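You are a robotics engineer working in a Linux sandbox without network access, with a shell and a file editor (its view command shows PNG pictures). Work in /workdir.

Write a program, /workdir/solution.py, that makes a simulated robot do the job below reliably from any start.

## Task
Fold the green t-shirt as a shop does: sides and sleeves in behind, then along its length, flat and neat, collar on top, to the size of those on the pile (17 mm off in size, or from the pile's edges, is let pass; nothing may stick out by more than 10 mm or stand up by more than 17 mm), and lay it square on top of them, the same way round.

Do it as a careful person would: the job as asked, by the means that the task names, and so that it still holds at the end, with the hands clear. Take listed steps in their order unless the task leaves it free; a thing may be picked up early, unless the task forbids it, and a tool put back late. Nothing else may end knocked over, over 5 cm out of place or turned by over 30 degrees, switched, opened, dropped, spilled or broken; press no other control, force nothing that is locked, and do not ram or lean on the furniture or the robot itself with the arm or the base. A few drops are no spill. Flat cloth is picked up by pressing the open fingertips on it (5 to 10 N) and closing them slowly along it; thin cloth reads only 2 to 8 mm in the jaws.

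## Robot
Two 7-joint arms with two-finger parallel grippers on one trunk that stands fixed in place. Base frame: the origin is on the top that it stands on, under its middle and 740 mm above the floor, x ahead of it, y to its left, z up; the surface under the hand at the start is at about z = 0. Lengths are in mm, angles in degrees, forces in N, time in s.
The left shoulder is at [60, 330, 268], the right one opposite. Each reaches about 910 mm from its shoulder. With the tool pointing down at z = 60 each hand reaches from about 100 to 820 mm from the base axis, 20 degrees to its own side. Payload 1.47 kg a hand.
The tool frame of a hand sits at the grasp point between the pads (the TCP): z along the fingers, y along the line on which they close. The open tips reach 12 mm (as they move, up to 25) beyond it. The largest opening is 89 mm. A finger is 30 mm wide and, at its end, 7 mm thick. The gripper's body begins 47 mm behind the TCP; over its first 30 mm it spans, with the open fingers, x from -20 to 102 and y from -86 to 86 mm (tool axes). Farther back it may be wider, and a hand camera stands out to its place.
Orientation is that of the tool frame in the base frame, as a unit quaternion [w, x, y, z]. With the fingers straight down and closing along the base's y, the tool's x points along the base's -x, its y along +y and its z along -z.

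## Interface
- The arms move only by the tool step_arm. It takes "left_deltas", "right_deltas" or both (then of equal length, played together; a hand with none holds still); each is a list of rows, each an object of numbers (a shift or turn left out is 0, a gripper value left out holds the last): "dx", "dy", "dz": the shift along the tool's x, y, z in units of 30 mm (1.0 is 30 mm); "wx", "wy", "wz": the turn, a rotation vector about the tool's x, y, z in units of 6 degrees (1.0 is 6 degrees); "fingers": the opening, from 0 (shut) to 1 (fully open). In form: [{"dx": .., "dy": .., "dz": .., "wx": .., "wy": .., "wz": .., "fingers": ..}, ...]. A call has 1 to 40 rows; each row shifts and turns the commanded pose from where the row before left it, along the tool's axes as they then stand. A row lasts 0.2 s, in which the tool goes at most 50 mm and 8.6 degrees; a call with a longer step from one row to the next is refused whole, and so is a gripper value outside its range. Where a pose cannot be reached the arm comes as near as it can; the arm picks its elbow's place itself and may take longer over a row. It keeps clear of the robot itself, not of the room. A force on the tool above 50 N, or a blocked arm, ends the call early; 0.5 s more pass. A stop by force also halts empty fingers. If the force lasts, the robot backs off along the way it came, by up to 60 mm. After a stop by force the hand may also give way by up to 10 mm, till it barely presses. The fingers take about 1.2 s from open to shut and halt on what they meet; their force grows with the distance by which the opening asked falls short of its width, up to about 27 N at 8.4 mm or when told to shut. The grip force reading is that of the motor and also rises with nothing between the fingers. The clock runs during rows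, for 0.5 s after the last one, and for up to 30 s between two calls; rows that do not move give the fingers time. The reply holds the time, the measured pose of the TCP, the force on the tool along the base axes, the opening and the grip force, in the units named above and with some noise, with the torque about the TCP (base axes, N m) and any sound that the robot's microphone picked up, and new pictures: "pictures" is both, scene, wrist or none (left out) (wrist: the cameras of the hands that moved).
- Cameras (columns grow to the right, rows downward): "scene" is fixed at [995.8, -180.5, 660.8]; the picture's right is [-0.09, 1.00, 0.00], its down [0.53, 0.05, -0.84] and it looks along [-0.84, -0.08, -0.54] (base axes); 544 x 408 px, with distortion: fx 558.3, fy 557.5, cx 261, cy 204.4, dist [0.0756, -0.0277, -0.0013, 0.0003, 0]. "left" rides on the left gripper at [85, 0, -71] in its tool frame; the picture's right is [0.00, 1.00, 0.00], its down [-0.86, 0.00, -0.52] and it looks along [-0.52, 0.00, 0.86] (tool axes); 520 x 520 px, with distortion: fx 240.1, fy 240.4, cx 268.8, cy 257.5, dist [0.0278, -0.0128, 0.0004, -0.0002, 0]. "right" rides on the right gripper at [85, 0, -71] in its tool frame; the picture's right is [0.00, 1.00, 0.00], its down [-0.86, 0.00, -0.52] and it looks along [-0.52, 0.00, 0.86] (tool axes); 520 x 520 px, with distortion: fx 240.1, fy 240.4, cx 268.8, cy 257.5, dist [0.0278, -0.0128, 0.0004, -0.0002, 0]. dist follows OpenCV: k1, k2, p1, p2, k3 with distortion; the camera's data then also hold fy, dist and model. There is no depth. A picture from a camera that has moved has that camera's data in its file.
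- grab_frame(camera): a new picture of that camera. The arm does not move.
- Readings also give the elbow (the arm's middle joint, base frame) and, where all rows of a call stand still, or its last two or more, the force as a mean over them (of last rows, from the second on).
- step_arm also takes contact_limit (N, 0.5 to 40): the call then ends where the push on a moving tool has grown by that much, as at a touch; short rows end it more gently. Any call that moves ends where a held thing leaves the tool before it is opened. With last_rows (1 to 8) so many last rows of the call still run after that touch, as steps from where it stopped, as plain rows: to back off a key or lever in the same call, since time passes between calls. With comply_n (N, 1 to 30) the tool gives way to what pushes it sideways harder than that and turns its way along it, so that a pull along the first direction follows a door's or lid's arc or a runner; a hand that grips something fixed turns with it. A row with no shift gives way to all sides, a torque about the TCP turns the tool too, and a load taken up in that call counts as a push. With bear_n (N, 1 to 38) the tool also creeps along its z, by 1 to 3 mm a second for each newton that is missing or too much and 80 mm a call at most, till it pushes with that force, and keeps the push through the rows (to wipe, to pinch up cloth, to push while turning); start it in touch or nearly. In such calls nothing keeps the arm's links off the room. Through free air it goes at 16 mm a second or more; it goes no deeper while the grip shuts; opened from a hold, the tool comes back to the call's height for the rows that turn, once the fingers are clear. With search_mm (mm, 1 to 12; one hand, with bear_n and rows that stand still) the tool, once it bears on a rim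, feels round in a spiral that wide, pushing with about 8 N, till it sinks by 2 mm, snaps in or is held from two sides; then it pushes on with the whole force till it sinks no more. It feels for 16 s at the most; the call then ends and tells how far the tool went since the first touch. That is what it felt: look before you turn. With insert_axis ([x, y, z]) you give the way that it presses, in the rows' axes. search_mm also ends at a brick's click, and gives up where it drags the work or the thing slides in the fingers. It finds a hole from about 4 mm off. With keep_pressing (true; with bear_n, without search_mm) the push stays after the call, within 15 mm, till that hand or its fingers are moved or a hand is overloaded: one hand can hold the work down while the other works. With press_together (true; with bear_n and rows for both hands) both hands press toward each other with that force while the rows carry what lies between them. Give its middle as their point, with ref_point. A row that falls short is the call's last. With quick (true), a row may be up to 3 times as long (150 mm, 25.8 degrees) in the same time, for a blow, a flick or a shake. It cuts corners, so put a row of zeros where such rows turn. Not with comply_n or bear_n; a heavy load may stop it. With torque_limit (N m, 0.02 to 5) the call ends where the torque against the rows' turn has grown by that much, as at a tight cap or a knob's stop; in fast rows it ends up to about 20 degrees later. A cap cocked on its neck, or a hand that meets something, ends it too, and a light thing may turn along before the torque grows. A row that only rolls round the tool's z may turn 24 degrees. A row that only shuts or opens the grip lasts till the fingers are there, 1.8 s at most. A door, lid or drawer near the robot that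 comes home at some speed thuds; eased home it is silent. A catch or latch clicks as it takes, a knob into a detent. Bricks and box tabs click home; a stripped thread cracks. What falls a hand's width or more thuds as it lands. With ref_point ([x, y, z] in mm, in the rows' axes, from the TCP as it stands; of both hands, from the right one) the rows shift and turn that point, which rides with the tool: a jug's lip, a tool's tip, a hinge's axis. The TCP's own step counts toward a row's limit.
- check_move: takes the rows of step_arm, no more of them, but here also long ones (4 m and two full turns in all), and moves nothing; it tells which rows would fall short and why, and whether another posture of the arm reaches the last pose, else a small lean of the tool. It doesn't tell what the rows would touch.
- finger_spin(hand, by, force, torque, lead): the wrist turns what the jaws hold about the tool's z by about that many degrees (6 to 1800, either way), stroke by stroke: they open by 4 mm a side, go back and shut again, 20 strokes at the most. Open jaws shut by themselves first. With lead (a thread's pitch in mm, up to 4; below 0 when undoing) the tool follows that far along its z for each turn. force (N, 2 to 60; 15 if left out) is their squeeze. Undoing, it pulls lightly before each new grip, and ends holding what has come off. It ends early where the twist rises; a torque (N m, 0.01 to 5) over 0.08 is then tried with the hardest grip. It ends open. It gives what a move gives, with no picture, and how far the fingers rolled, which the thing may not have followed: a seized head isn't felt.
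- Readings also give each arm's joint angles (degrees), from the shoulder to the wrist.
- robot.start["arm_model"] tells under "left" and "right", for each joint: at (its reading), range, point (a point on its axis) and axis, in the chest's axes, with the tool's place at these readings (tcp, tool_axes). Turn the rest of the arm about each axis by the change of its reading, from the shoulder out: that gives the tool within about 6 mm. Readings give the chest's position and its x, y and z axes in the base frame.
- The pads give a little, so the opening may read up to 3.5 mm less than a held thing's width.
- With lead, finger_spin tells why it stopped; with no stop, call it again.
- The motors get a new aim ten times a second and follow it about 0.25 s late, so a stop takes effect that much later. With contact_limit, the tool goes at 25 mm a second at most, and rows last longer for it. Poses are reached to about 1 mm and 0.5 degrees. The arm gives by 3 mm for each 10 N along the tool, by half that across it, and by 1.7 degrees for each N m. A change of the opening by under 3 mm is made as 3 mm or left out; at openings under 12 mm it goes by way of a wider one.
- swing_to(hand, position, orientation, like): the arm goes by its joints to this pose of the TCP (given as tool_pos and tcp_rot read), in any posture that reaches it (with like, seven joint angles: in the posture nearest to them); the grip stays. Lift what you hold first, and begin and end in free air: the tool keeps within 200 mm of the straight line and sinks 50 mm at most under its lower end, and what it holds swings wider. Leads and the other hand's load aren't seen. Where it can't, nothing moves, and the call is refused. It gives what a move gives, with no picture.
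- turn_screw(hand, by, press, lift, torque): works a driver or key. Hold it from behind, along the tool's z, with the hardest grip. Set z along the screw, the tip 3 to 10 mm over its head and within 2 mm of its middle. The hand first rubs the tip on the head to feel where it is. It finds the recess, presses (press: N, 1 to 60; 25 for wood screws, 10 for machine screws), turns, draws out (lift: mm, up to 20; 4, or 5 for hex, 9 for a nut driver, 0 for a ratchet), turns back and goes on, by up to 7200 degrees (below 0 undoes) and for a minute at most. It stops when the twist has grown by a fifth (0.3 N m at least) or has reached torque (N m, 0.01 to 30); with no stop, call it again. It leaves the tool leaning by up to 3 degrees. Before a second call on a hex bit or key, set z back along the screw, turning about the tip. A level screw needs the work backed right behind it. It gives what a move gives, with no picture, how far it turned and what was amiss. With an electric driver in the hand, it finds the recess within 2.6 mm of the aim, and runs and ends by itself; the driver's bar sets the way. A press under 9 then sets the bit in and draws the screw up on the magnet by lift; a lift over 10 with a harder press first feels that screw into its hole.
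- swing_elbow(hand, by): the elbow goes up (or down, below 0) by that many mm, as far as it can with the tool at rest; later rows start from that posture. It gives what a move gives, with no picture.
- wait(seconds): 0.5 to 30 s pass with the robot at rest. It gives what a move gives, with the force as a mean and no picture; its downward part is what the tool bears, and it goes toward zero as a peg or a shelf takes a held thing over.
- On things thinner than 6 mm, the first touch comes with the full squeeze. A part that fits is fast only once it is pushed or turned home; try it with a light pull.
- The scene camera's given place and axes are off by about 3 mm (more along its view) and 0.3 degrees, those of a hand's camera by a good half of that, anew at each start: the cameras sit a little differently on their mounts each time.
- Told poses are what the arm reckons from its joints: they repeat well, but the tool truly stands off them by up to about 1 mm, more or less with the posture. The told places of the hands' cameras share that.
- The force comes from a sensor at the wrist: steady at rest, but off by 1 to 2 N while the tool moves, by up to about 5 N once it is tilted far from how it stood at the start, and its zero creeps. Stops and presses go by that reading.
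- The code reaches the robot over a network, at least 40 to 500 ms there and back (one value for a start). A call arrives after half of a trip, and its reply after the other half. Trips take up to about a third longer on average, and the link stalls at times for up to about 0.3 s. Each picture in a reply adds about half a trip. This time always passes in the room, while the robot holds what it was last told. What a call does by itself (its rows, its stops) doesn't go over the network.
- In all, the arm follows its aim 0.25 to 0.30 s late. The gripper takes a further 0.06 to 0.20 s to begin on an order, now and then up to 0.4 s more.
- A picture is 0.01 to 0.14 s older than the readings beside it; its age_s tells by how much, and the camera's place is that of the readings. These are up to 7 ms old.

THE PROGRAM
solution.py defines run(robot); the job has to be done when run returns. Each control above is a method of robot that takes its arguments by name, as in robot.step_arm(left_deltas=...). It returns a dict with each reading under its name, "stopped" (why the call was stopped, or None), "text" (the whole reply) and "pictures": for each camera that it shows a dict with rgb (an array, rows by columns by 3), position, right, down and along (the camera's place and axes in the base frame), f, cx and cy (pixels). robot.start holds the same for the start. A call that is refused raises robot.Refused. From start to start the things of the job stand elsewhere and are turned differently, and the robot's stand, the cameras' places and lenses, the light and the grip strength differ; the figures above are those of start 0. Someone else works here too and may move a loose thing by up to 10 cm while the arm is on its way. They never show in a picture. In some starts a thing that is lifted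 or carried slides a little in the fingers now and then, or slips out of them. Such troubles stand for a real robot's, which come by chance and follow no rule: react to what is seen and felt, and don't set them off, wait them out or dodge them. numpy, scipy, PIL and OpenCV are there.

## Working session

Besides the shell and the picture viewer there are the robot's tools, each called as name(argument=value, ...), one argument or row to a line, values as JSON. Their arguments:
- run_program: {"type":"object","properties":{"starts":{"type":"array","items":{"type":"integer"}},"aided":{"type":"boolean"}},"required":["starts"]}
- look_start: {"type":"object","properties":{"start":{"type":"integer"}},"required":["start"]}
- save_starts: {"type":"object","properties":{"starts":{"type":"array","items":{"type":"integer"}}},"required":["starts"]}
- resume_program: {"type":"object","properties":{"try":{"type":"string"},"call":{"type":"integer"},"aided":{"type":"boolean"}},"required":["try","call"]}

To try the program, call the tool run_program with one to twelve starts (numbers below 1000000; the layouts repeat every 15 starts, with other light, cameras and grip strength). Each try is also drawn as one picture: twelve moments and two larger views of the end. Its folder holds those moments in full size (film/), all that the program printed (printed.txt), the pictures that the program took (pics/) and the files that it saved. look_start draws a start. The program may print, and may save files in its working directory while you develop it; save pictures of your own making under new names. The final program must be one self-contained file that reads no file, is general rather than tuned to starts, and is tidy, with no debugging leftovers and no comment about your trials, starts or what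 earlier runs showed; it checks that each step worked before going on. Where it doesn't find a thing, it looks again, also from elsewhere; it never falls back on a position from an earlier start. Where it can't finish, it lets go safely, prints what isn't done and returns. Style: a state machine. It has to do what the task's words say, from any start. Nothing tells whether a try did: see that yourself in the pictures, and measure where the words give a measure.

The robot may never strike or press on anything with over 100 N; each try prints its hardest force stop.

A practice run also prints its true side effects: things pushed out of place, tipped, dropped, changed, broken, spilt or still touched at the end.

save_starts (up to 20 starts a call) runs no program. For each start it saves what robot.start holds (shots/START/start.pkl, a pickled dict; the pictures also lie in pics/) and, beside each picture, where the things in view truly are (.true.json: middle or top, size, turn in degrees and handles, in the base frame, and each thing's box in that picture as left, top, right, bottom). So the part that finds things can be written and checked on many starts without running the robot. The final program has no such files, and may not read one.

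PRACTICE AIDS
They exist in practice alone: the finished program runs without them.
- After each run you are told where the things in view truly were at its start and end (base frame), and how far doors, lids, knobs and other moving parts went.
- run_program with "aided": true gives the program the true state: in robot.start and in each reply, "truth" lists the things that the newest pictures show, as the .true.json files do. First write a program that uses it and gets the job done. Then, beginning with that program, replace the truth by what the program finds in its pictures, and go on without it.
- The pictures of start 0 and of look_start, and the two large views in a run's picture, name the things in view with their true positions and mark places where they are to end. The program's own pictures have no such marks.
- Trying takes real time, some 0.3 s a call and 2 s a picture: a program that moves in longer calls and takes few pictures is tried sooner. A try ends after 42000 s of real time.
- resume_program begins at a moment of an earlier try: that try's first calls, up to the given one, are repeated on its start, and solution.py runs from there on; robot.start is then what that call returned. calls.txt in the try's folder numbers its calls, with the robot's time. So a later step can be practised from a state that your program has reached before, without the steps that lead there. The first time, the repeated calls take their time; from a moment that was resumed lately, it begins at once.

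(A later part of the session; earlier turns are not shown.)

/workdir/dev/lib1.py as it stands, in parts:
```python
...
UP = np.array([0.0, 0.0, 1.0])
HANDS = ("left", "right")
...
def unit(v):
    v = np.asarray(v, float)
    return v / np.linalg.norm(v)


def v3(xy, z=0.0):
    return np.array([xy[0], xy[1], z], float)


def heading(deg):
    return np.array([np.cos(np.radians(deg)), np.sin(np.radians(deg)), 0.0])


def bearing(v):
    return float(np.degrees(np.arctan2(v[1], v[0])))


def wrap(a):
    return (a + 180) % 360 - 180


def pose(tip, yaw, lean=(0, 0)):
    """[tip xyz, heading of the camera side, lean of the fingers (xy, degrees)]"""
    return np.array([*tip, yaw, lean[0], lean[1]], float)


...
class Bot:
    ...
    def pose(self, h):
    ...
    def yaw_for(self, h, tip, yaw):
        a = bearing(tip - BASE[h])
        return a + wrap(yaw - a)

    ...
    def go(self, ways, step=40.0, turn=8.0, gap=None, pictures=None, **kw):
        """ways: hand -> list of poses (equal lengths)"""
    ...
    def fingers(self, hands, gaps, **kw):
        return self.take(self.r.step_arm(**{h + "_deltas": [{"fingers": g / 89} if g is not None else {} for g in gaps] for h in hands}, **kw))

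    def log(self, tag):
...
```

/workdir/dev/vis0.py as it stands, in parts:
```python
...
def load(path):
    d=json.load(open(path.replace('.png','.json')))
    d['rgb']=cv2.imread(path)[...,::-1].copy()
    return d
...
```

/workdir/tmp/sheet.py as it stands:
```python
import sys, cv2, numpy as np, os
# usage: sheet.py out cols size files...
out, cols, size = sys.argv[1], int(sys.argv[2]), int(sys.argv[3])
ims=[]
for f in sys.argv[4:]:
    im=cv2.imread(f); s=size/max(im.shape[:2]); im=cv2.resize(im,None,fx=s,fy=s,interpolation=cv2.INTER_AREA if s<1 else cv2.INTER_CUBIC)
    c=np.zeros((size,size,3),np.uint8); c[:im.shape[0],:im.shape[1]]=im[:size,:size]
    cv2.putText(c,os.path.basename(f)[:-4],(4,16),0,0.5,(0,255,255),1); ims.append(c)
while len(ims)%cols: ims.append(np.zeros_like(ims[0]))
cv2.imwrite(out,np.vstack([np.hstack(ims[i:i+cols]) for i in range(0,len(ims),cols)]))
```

```bash
cd /workdir; cat runs/004_start4/calls.txt | tr '\n' ';'; head -c 3800 runs/004_start4/printed.txt; cd runs/004_start4/pics; ls *.png | tr '\n' ' '; python3 ../../../tmp/sheet.py ../../../tmp/s.png 3 500 $(ls *scene.png | tail -n +2)
```

```text
1 4.2 s step_arm;2 6.0 s step_arm;3 7.2 s step_arm;4 10.2 s step_arm;5 12.9 s step_arm;6 15.3 s step_arm;7 17.4 s step_arm;8 18.7 s step_arm;9 19.9 s step_arm;10 22.4 s step_arm;11 23.6 s step_arm;12 27.2 s step_arm;13 30.3 s step_arm;14 32.6 s step_arm;15 34.4 s step_arm;16 35.9 s step_arm;17 38.1 s step_arm;18 39.6 s step_arm;{'left': -38.5980116436683, 'right': -38.598011643668286}
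[6.0 | 5s] above
     l [166.9, 50.7, 8.8, -39.0, -0.4, 0.2] F[0.0, 0.1, 0.1] gap 34.1 grip 0.0 q[22, -10, 51, 163, 19, 25, 16]
     r [456.8, -180.3, 7.7, -38.6, 0.1, -0.0] F[-0.1, 0.2, 0.1] gap 34.1 grip 0.0 q[-16, 16, 35, 138, -18, 30, 73]
[7.2 | 15s] pressed
     l [167.0, 49.9, 2.5, -39.0, -0.3, 0.1] F[-0.7, 2.1, 7.1] gap 34.5 grip 0.8 q[20, -8, 52, 163, 16, 22, 18]
     r [458.1, -180.2, 2.3, -38.5, 0.2, -0.2] F[-2.4, -0.6, 8.7] gap 34.5 grip 0.6 q[-15, 17, 34, 138, -20, 29, 74]
[10.2 | 47s] pinched
     l [167.9, 48.7, 2.7, -39.3, -0.3, -0.1] F[-0.1, -0.6, 6.1] gap 4.0 grip 18.3 q[20, -7, 52, 163, 16, 22, 18]
     r [458.7, -179.8, 2.6, -38.4, 0.4, 0.2] F[-0.5, 0.9, 6.1] gap 3.6 grip 27.7 q[-15, 17, 34, 138, -19, 29, 73]
     {centre: [278, -149, 3], corners: [[218, -413, 2], [514, -39, 3], [183, 107, 2], [-4, -132, 2]], top_z: 22, own_corners: [[183, 107, 2], [-4, -132, 2], [218, -413, 2], [514, -39, 3]], lies_open: 0.99, neck: [442, -266, 2]}
[12.9 | 78s] lifted 1
     l [149.2, -48.1, 182.7, -38.4, -0.1, 0.4] F[0.7, -0.5, -0.2] gap 4.0 grip 18.7 q[25, -21, 48, 134, 18, 62, 24]
     r [441.8, -283.8, 181.7, -38.9, -0.0, -0.1] F[-1.0, 0.6, -0.2] gap 3.6 grip 27.7 q[-24, -17, 29, 136, 9, 59, 38]
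     {centre: [293, -203, 86], corners: [[253, -398, 1], [478, -325, 159], [137, -28, 140], [75, -99, 3]], top_z: 195, own_corners: [[137, -28, 129], [75, -99, 3], [253, -398, 1], [408, -243, 40]], lies_open: 0.41, neck: [456, -326, 107]}
[15.3 | 120s] half 1
     l [220.2, 41.2, 94.0, -38.7, -15.6, -19.6] F[0.2, 0.3, 0.0] gap 4.0 grip 18.3 q[29, -19, 18, 158, 45, 47, -26]
     r [514.0, -193.3, 93.8, -38.3, -15.4, -19.8] F[-0.8, 1.5, 0.5] gap 3.6 grip 27.7 q[-8, 32, 37, 98, -28, 82, 78]
     {centre: [339, -148, 31], corners: [[292, -388, 2], [547, -239, 75], [208, 60, 74], [78, -102, 3]], top_z: 106, own_corners: [[205, 58, 38], [78, -102, 3], [292, -388, 2], [438, -190, 2]], lies_open: 0.68, neck: [513, -256, 33]}
[17.4 | 156s] laid 1
     l [268.8, 101.4, 13.6, -38.4, -24.8, -31.5] F[-0.1, 1.1, -0.4] gap 4.0 grip 17.9 q[20, 6, 3, 153, 55, 49, -62]
     r [562.5, -133.4, 14.4, -38.8, -25.2, -31.1] F[-1.0, 1.1, 0.5] gap 3.6 grip 27.5 q[19, 70, 26, 44, -35, 109, 77]
     {centre: [367, -115, 6], corners: [[321, -363, 3], [592, -155, 18], [256, 121, 23], [100, -83, 3]], top_z: 24, own_corners: [[224, 77, 1], [100, -83, 3], [321, -363, 3], [447, -181, 3]], lies_open: 0.8, neck: [544, -217, 2]}
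   OFF left [  35.5   43.7 -164.6    0.2  -24.7  -31.5] ['right hand out of reach, approached as far as the arm can: row 1 (row 1: the arm is stretched; short by 8.0 mm and 0.0 degrees)']
   OFF right [  31.5   39.  -170.1   -0.   -25.3  -31. ] ['right hand out of reach, approached as far as the arm can: row 1 (row 1: the arm is stretched; short by 8.0 mm and 0.0 degrees)']
[19.9 | 174s] released 1
     l [281.1, 115.8, 35.4, -38.4, -24.7, -31.5] F[-0.6, 1.3, -0.6] gap 22.0 grip 0.0 q[18, 2, 1, 152, 49, 53, -59]
     r [571.0, -123.4, 29.9, -38.6, -25.3, -31.0] F[-0.2, 0.3, 0.7] gap 21.6 grip 0.0 q[26, 78, 20, 24, -32, 117, 70]
     {centre: [368, -115, 5], corners: [[321, -363, 2], [588, -144, 15], [260, 121, 9], [101, -82, 3]], top_z: 21, own_corners: [[227, 76, 2], [101, -82, 3], [321, -363, 2], [446, -181, 2]], lies_open: 0.8, neck: [543, -217, 2]}
[22.4 | 182s] above
     l [155.9, -44.0, 8.2, -38.8, -0.1, -0.1] F[-0.2, -0.1, -0.1] gap 34.1 grip 0.0 q[33, 10, 40, 146, -13, 27, 46]
     r [446.0, -273.7, 8.0, -38.8, 0.1, -0.0] F[-0.2, 0.0, 0.1] gap 33.5 grip 0.1 q[-31, 10, 38, 145, -14, 27, 57]
[23.6 | 191s] pressed
     l [156.2, -44.4, 2.5, -38.6, -0.2, -0.2] F[-0.5, 2.2, 9.5] gap 34.1 grip 0.3 q[34, 11, 39, 146, -16, 26, 48]
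     r [447.2, -273.5, 2.4, -38.6, 0.2, -0.2] F[-2.4, 0.000_left.png 000_right.png 000_scene.png 005_left.png 005_right.png 006_left.png 006_right.png 006_scene.png 007_left.png 007_right.png 007_scene.png 008_left.png 008_right.png 008_scene.png 010_left.png 010_right.png 010_scene.png 013_left.png 013_right.png 015_left.png 015_right.png 015_scene.png 016_left.png 016_right.png 016_scene.png 017_left.png 017_right.png 017_scene.png 019_left.png 019_right.png 019_scene.png 020_left.png 020_right.png 020_scene.png 
```

View /workdir/tmp/s.png

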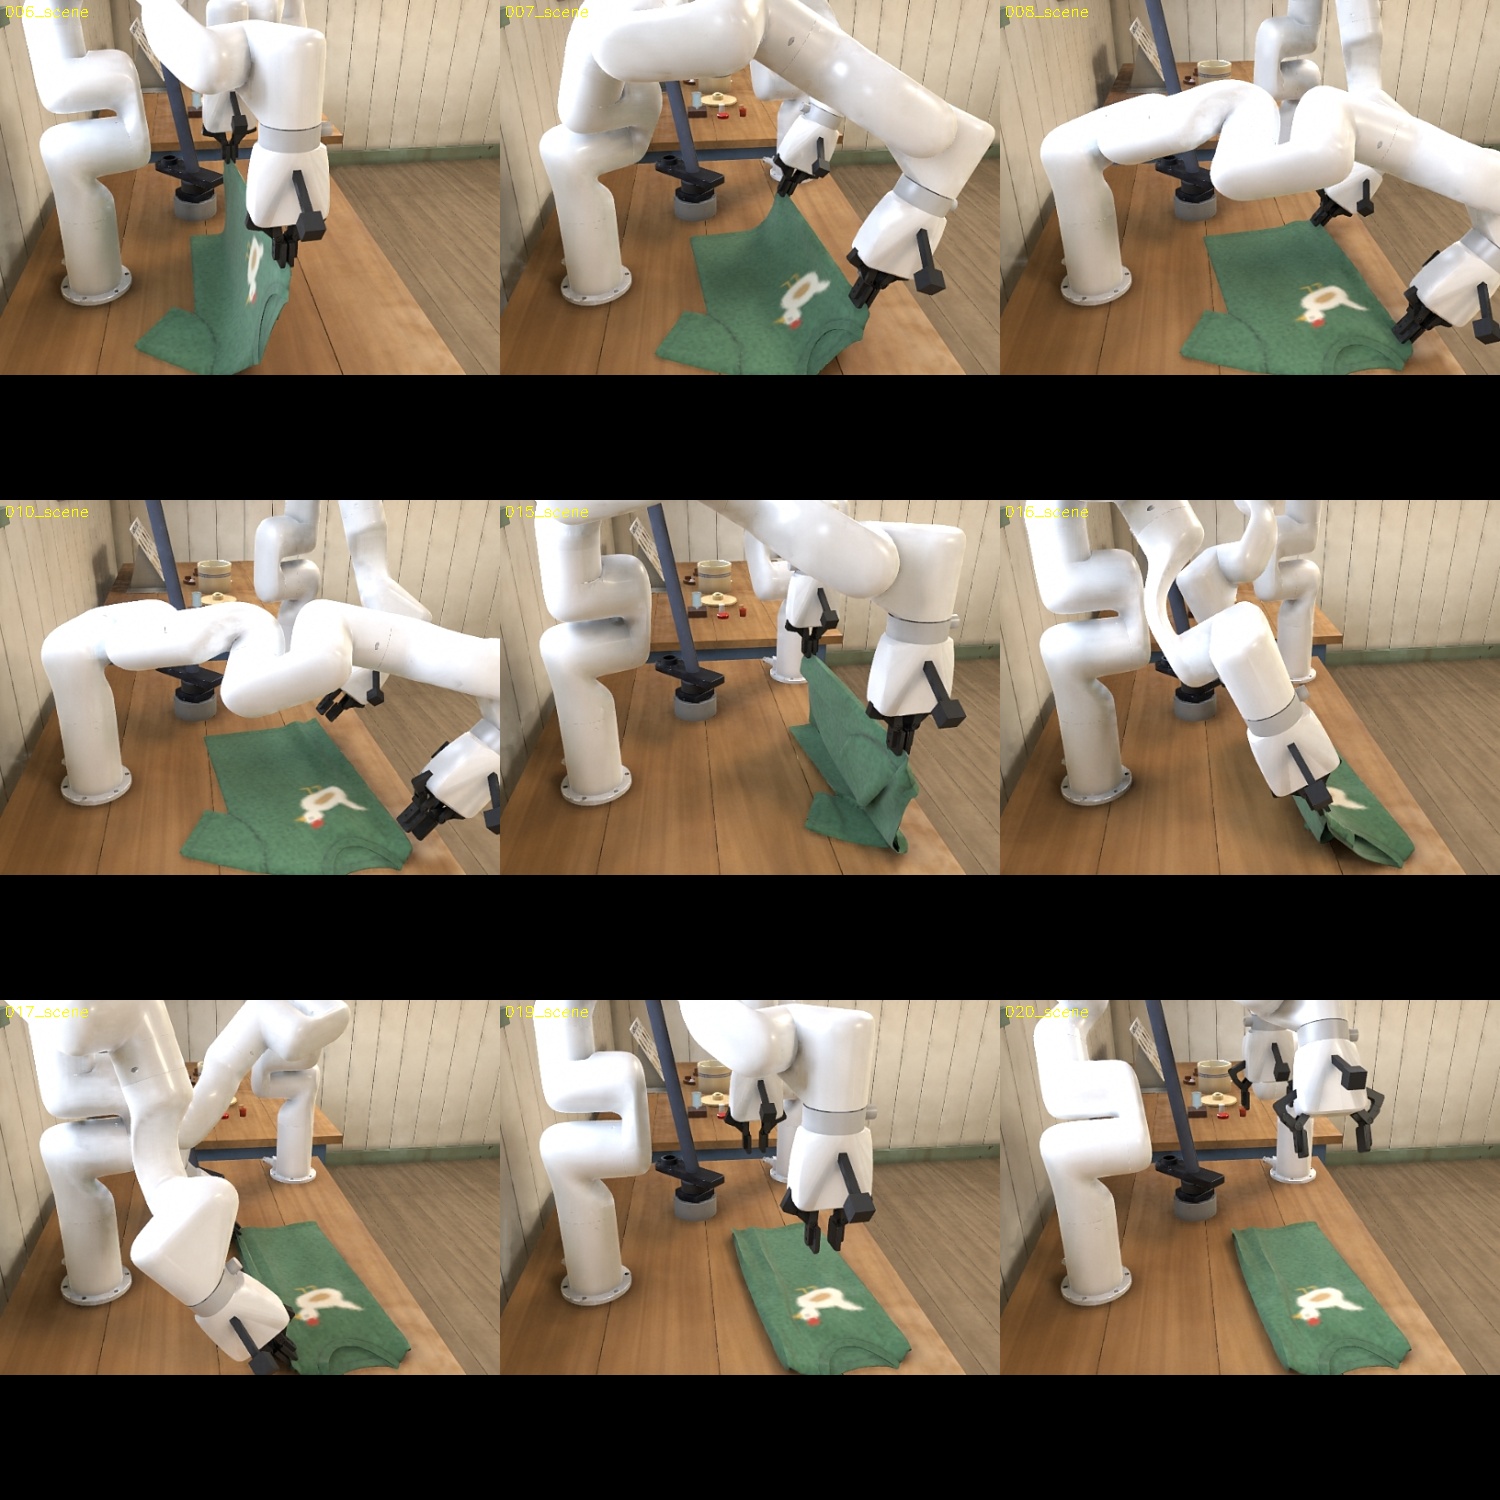

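```bash
cd /workdir; cat > tmp/sheet.py <<'E'
import sys, cv2, numpy as np, os
out, cols, size = sys.argv[1], int(sys.argv[2]), int(sys.argv[3])
ims=[]
for f in sys.argv[4:]:
    im=cv2.imread(f)
    if im.shape[0]==520: im=im[:400]
    s=size/im.shape[1]; im=cv2.resize(im,None,fx=s,fy=s,interpolation=cv2.INTER_AREA if s<1 else cv2.INTER_CUBIC)
    H=int(size*0.77) if im.shape[0]<size*0.8 else im.shape[0]
    c=np.zeros((H,size,3),np.uint8); c[:im.shape[0],:im.shape[1]]=im[:H,:size]
    cv2.putText(c,os.path.basename(f)[:-4],(4,16),0,0.5,(0,255,255),1); ims.append(c)
H=max(i.shape[0] for i in ims); ims=[np.pad(i,((0,H-i.shape[0]),(0,0),(0,0))) for i in ims]
while len(ims)%cols: ims.append(np.zeros_like(ims[0]))
cv2.imwrite(out,np.vstack([np.hstack(ims[i:i+cols]) for i in range(0,len(ims),cols)]))
E
cd runs/004_start4/pics; python3 ../../../tmp/sheet.py ../../../tmp/s.png 3 440 015_left.png 015_right.png 016_left.png 017_right.png 020_right.png 020_left.png ../../004_start11/pics/0{15,16,20}_scene.png
```

```text
[ WARN:0@0.072] global loadsave.cpp:275 findDecoder imread_('../../004_start11/pics/015_scene.png'): can't open/read file: check file path/integrity
Traceback (most recent call last):
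  File "/workdir/runs/004_start4/pics/../../../tmp/sheet.py", line 6, in <module>
    if im.shape[0]==520: im=im[:400]
       ^^^^^^^^
AttributeError: 'NoneType' object has no attribute 'shape'
```

View /workdir/tmp/s.png

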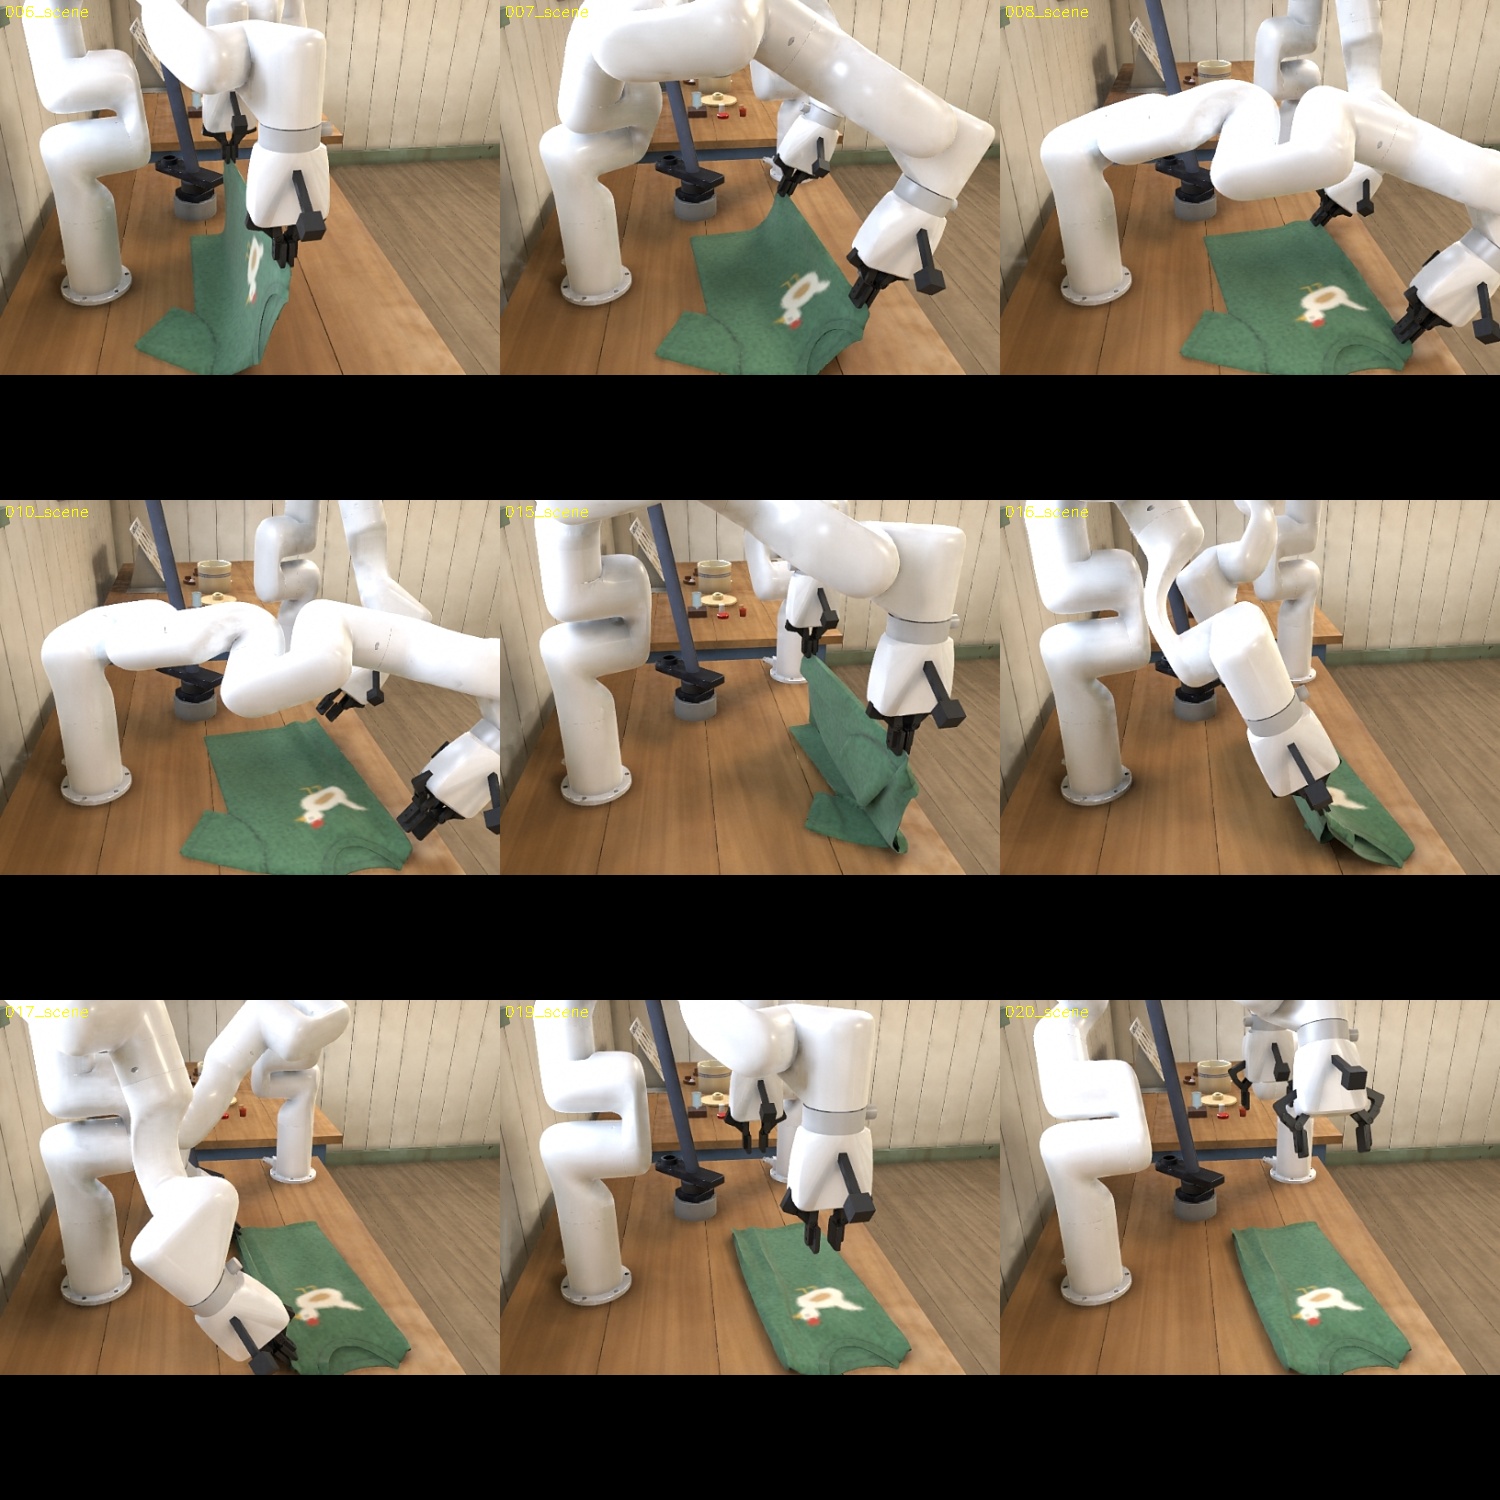

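```bash
cd /workdir/runs/004_start4/pics; rm ../../../tmp/s.png; python3 ../../../tmp/sheet.py ../../../tmp/s.png 3 440 015_left.png 015_right.png 016_left.png 017_right.png 020_right.png 020_left.png
```

```text
(no output)
```

View /workdir/tmp/s.png

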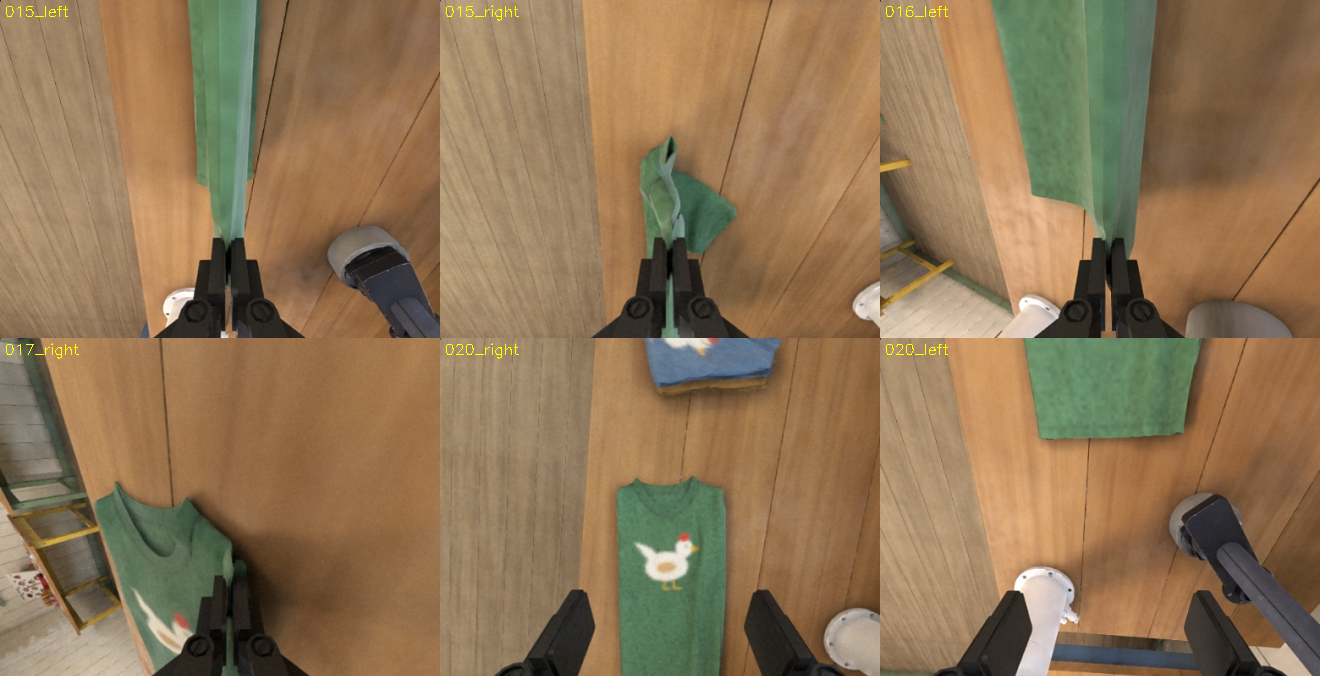

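save_starts(
  starts=[34,49,64,79,94,109,124,139,154,169,184,199],
)

```text
shots/34: start.pkl, pics/000_scene.true.json, pics/000_right.true.json, pics/000_left.true.json
shots/49: start.pkl, pics/000_scene.true.json, pics/000_right.true.json, pics/000_left.true.json
shots/64: start.pkl, pics/000_scene.true.json, pics/000_right.true.json, pics/000_left.true.json
shots/79: start.pkl, pics/000_scene.true.json, pics/000_right.true.json, pics/000_left.true.json
shots/94: start.pkl, pics/000_scene.true.json, pics/000_right.true.json, pics/000_left.true.json
shots/109: start.pkl, pics/000_scene.true.json, pics/000_right.true.json, pics/000_left.true.json
shots/124: start.pkl, pics/000_scene.true.json, pics/000_right.true.json, pics/000_left.true.json
shots/139: start.pkl, pics/000_scene.true.json, pics/000_right.true.json, pics/000_left.true.json
shots/154: start.pkl, pics/000_scene.true.json, pics/000_right.true.json, pics/000_left.true.json
shots/169: start.pkl, pics/000_scene.true.json, pics/000_right.true.json, pics/000_left.true.json
shots/184: start.pkl, pics/000_scene.true.json, pics/000_right.true.json, pics/000_left.true.json
shots/199: start.pkl, pics/000_scene.true.json, pics/000_right.true.json, pics/000_left.true.json
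```

```bash
cd /workdir; for s in 4 19 34 49 64 79 94 109 124 139 154 169 184 199; do cp shots/$s/pics/000_scene.png tmp/$s.png; done; cd tmp; python3 sheet.py s.png 5 240 {4,19,34,49,64,79,94,109,124,139,154,169,184,199}.png; rm [0-9]*.png
```

```text
(no output)
```

View /workdir/tmp/s.png

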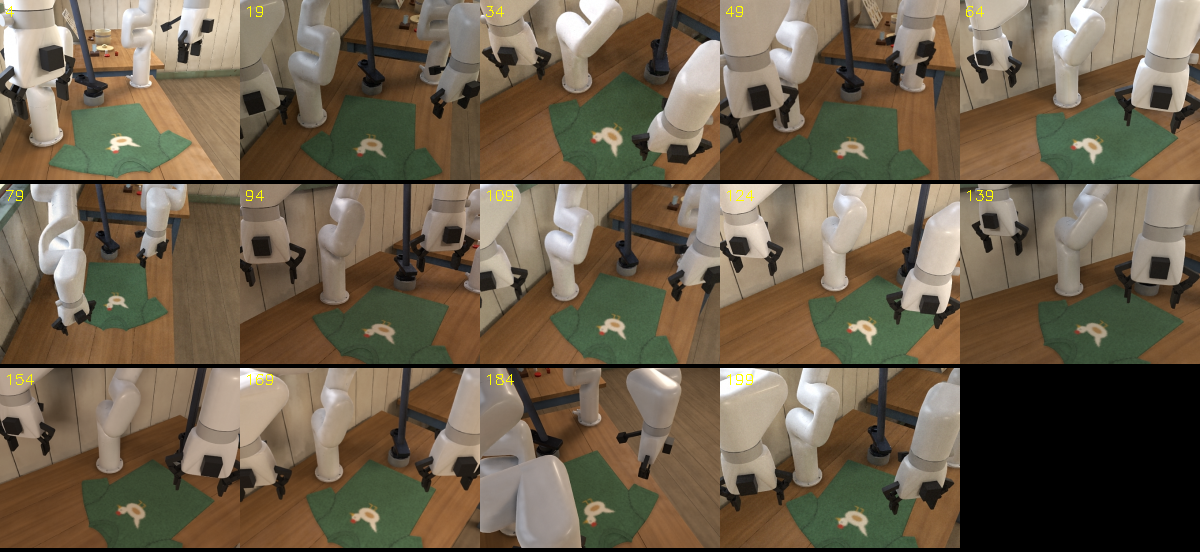

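```bash
cd /workdir; cat > dev/mk.py <<'E'
import sys, pickle
# mk.py exp.py start...  -> solution.py with KEYS
exp, starts = sys.argv[1], [int(s) for s in sys.argv[2:]]
keys={tuple(pickle.load(open(f'shots/{s}/start.pkl','rb'))['left_tool_pos']):i for i,s in enumerate(starts)}
open('solution.py','w').write(open('dev/lib1.py').read()+f'\nKEYS={keys}\n'+open(exp).read())
E
cat > dev/e3.py <<'E'
VAR = [dict(tilt=30, two=(62, 12), t1=(12, 44, 0)), dict(tilt=0, two=(62, 12), t1=(25, 34, 0)), dict(tilt=15, two=(70, 8), t1=(8, 44, 25), press=1),
       dict(tilt=0, t7=34), dict(tilt=15, t7=70), dict(tilt=30, t7=50, press=1)]

def green(rep):
    return [t for t in rep["truth"] if "green" in t["name"]][0]

def shirt_truth(rep):
    t = green(rep)
    c = np.array(t["own_corners"]); hem = v3((c[0] + c[1]) / 2)
    return hem, unit(v3(t["neck"]) - hem)

def pinch(b, ps, opening=34, top=4):
    b.go({h: [p + [0, 0, top + 60, 0, 0, 0], p + [0, 0, top + 4, 0, 0, 0]] for h, p in ps.items()}, gap=opening)
    b.fingers(ps, [opening] * (3 + int(top / 3)), bear_n=7)
    b.log("pressed")
    b.fingers(ps, list(np.arange(opening - 9, 9, -9)) + [0, 0], bear_n=7, pictures="wrist")
    b.log("pinched")

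def run(robot):
    b = Bot(robot)
    V = VAR[KEYS[tuple(robot.start["left_tool_pos"])]]
    print(V)
    hem, u = shirt_truth(robot.start)
    out = np.cross(UP, u)
    top, low = "right", "left"
    T = {top: 395, low: 25}
    P = lambda h, s, z, dt=0: hem + (T[h] + dt) * u + s * out + z * UP
    def loc(tag):
        t = green(b.last); o = np.cross(UP, u)
        f = lambda p: [int((np.array(p) - hem) @ u), int((np.array(p) - hem) @ o), int(p[2])]
        print("  LOC", tag, "own", [f(p) for p in t["own_corners"]], "neck", f(t["neck"]), "cor", [f(p) for p in t["corners"]], "top", t["top_z"], t["lies_open"])
    yaws = {h: b.yaw_for(h, P(h, 95, 0), bearing(u)) for h in HANDS}
    b.go({h: [pose(P(h, 95, 200), yaws[h])] for h in HANDS}, gap=34)
    pinch(b, {h: pose(P(h, 93, 0), yaws[h]) for h in HANDS})
    D, DT, A = 95, 70, V["tilt"]
    st = {top: 3, low: -3}
    way = lambda pts: {h: [pose(P(h, s, z, dt + st[h]), yaws[h], -out[:2] * a) for s, z, a, dt in pts] for h in HANDS}
    b.go(way([(88, 40, 0, 0), (50, 120, 0, DT / 2), (D - 115, 185, 0, DT), (D - 20, 110, A / 2, DT), (D + 50, 40, A, DT), (D + 88, 12, A, DT)]), step=22)
    b.fingers(HANDS, [22])
    b.go(way([(D + 95, 45, A, DT), (D + 50, 90, 0, DT)]), step=30, pictures="wrist")
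    hem = hem + D * out + DT * u
    loc("fold1")
    pinch(b, {h: pose(P(h, -93, 0), yaws[h]) for h in HANDS})
    out = -out
    b.go(way([(85, 35, 0, 0), (20, 110, 0, 0), (-45, 160, 0, 0), (-100, 182, 0, 0)]), step=22, pictures="both")
    loc("lifted 2")
    b.go(way([(-60, 140, 0, 0), (0, 100, A / 2, 0), (50, 55, A, 0), (88, 12, A, 0)]), step=20)
    b.fingers(HANDS, [22])
    b.go(way([(95, 45, A, 0), (50, 90, 0, 0)]), step=30, pictures="both")
    loc("fold2")
    out = -out
    Q = lambda t, s, z: hem + t * u + s * out + z * UP
    def look(t):
        b.go({top: [pose(Q(t + 60, 0, 260), yaws[top], u[:2] * 25)], low: [pose(Q(t - 300, 20, 70), yaws[low] - 180 * np.sign(yaws[low]) * 0, u[:2] * 35)]}, gap=89, pictures="both")
    look(220)
    if V.get("press"):
        for s in (-88, 88):
            for t in (30, 130):
                ps = {low: pose(Q(t, s, 0), yaws[low] + 90), top: pose(Q(t + 250, s, 0), yaws[top] + 90)}
                b.go({h: [p + [0, 0, 50, 0, 0, 0], p + [0, 0, 10, 0, 0, 0]] for h, p in ps.items()}, gap=45)
                b.fingers(ps, [45] * 5, bear_n=15)
                b.log("press")
                b.go({h: [p + [0, 0, 50, 0, 0, 0]] for h, p in ps.items()})
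        look(220)
        loc("pressed")
    TF = 212
    pile, pu = np.array([689., -433, 42]), heading(240)
    if "two" in V:
        s, a = V["two"]
        S = {low: s, top: -s}
        y2 = {h: b.yaw_for(h, Q(TF, S[h], 0), bearing(out * S[h])) for h in HANDS}
        print(y2)
        way = lambda pts, k=1.0: {h: [pose(Q(t, S[h] * k, z), y2[h], -out[:2] * np.sign(S[h]) * a + u[:2] * l) for t, z, l in pts] for h in HANDS}
        b.go(way([(TF, 120, 0)], 2.2), gap=40)
        pinch(b, {h: w[0] for h, w in way([(TF, 0, 0)]).items()}, 40, 12)
        b.go(way([(TF + 8, 40, 0), (TF + 70, 130, 0), (TF + 200, 225, 0)], 1.03), step=22, pictures="both")
        b.log("lifted 3"); loc("lifted 3")
        b.go(way([(TF + 150, 165, 0), (TF + 70, 95, A / 2), (TF + 10, 45, A), (TF - 20, 18, A)], 1.03), step=20)
        b.fingers(HANDS, [26])
        b.go(way([(TF - 28, 55, A), (TF - 20, 120, 0)], 1.1), step=30)
        b.go({low: [pose(Q(TF - 150, 150, 150), y2[low])], top: [pose(Q(TF, -150, 200), y2[top])]})
        look(320)
        loc("fold3")
        c = sorted((np.array(p) - hem) @ u for p in green(b.last)["corners"])
        edge = (c[0] + c[1]) / 2
        d, op, l = V["t1"]
        y1 = b.yaw_for(top, Q(edge, 0, 0), bearing(out))
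        ps = pose(Q(edge + d, 0, 0), y1, u[:2] * l)
        b.go({top: [ps + [0, 0, 120, 0, 0, 0]], low: [pose(Q(-60, 100, 200), yaws[low])]}, gap=op)
        pinch(b, {top: ps}, op, 14 + l / 3)
        t0 = edge + d
    else:
        y1 = b.yaw_for(top, Q(TF, 0, 0), bearing(out))
        b.go({top: [pose(Q(TF, 0, 120), y1)], low: [pose(Q(-60, 100, 200), yaws[low])]}, gap=V["t7"])
        pinch(b, {top: pose(Q(TF, 0, 0), y1)}, V["t7"], 8)
        t0 = TF
    b.go({top: [pose(Q(t0 + 5, 0, 40), y1), pose(Q(t0 + 50, 0, 130), y1), pose(Q(t0 + 130, 0, 300), y1)]}, step=22, pictures="both")
    robot.grab_frame(camera="left")
    b.log("lifted 4"); loc("lifted 4")
    y3 = y1 + wrap(bearing(pu) - bearing(u))
    W = lambda t, z, l: pose(pile + t * pu + z * UP, y3, pu[:2] * l)
    b.go({top: [W(150, 258, 0)]}, step=25, turn=5, pictures="both")
    b.log("over pile")
    b.go({top: [W(100, 200, 0), W(0, 115, 0), W(-70, 50, A / 2), W(-103, 16, A / 2)]}, step=20, pictures="both")
    b.log("laid 4")
    b.fingers([top], [26])
    b.go({top: [W(-110, 60, A / 2), W(-60, 120, 0)]}, step=30)
    b.go({top: [pose(pile + [-110, 0, 230], b.yaw_for(top, pile, 0), (25, 0))]}, gap=89, pictures="both")
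    hem, u = pile - 114 * pu - 42 * UP, pu
    loc("end")
    b.go({top: [pose(pile + 230 * pu + [0, 0, 10], b.yaw_for(top, pile, bearing(pu) + 180), -pu[:2] * 25)]}, gap=89, pictures="wrist")
    b.log("end")
E
python3 dev/mk.py dev/e3.py 4 64 169 199 154 94
```

```text
(no output)
```

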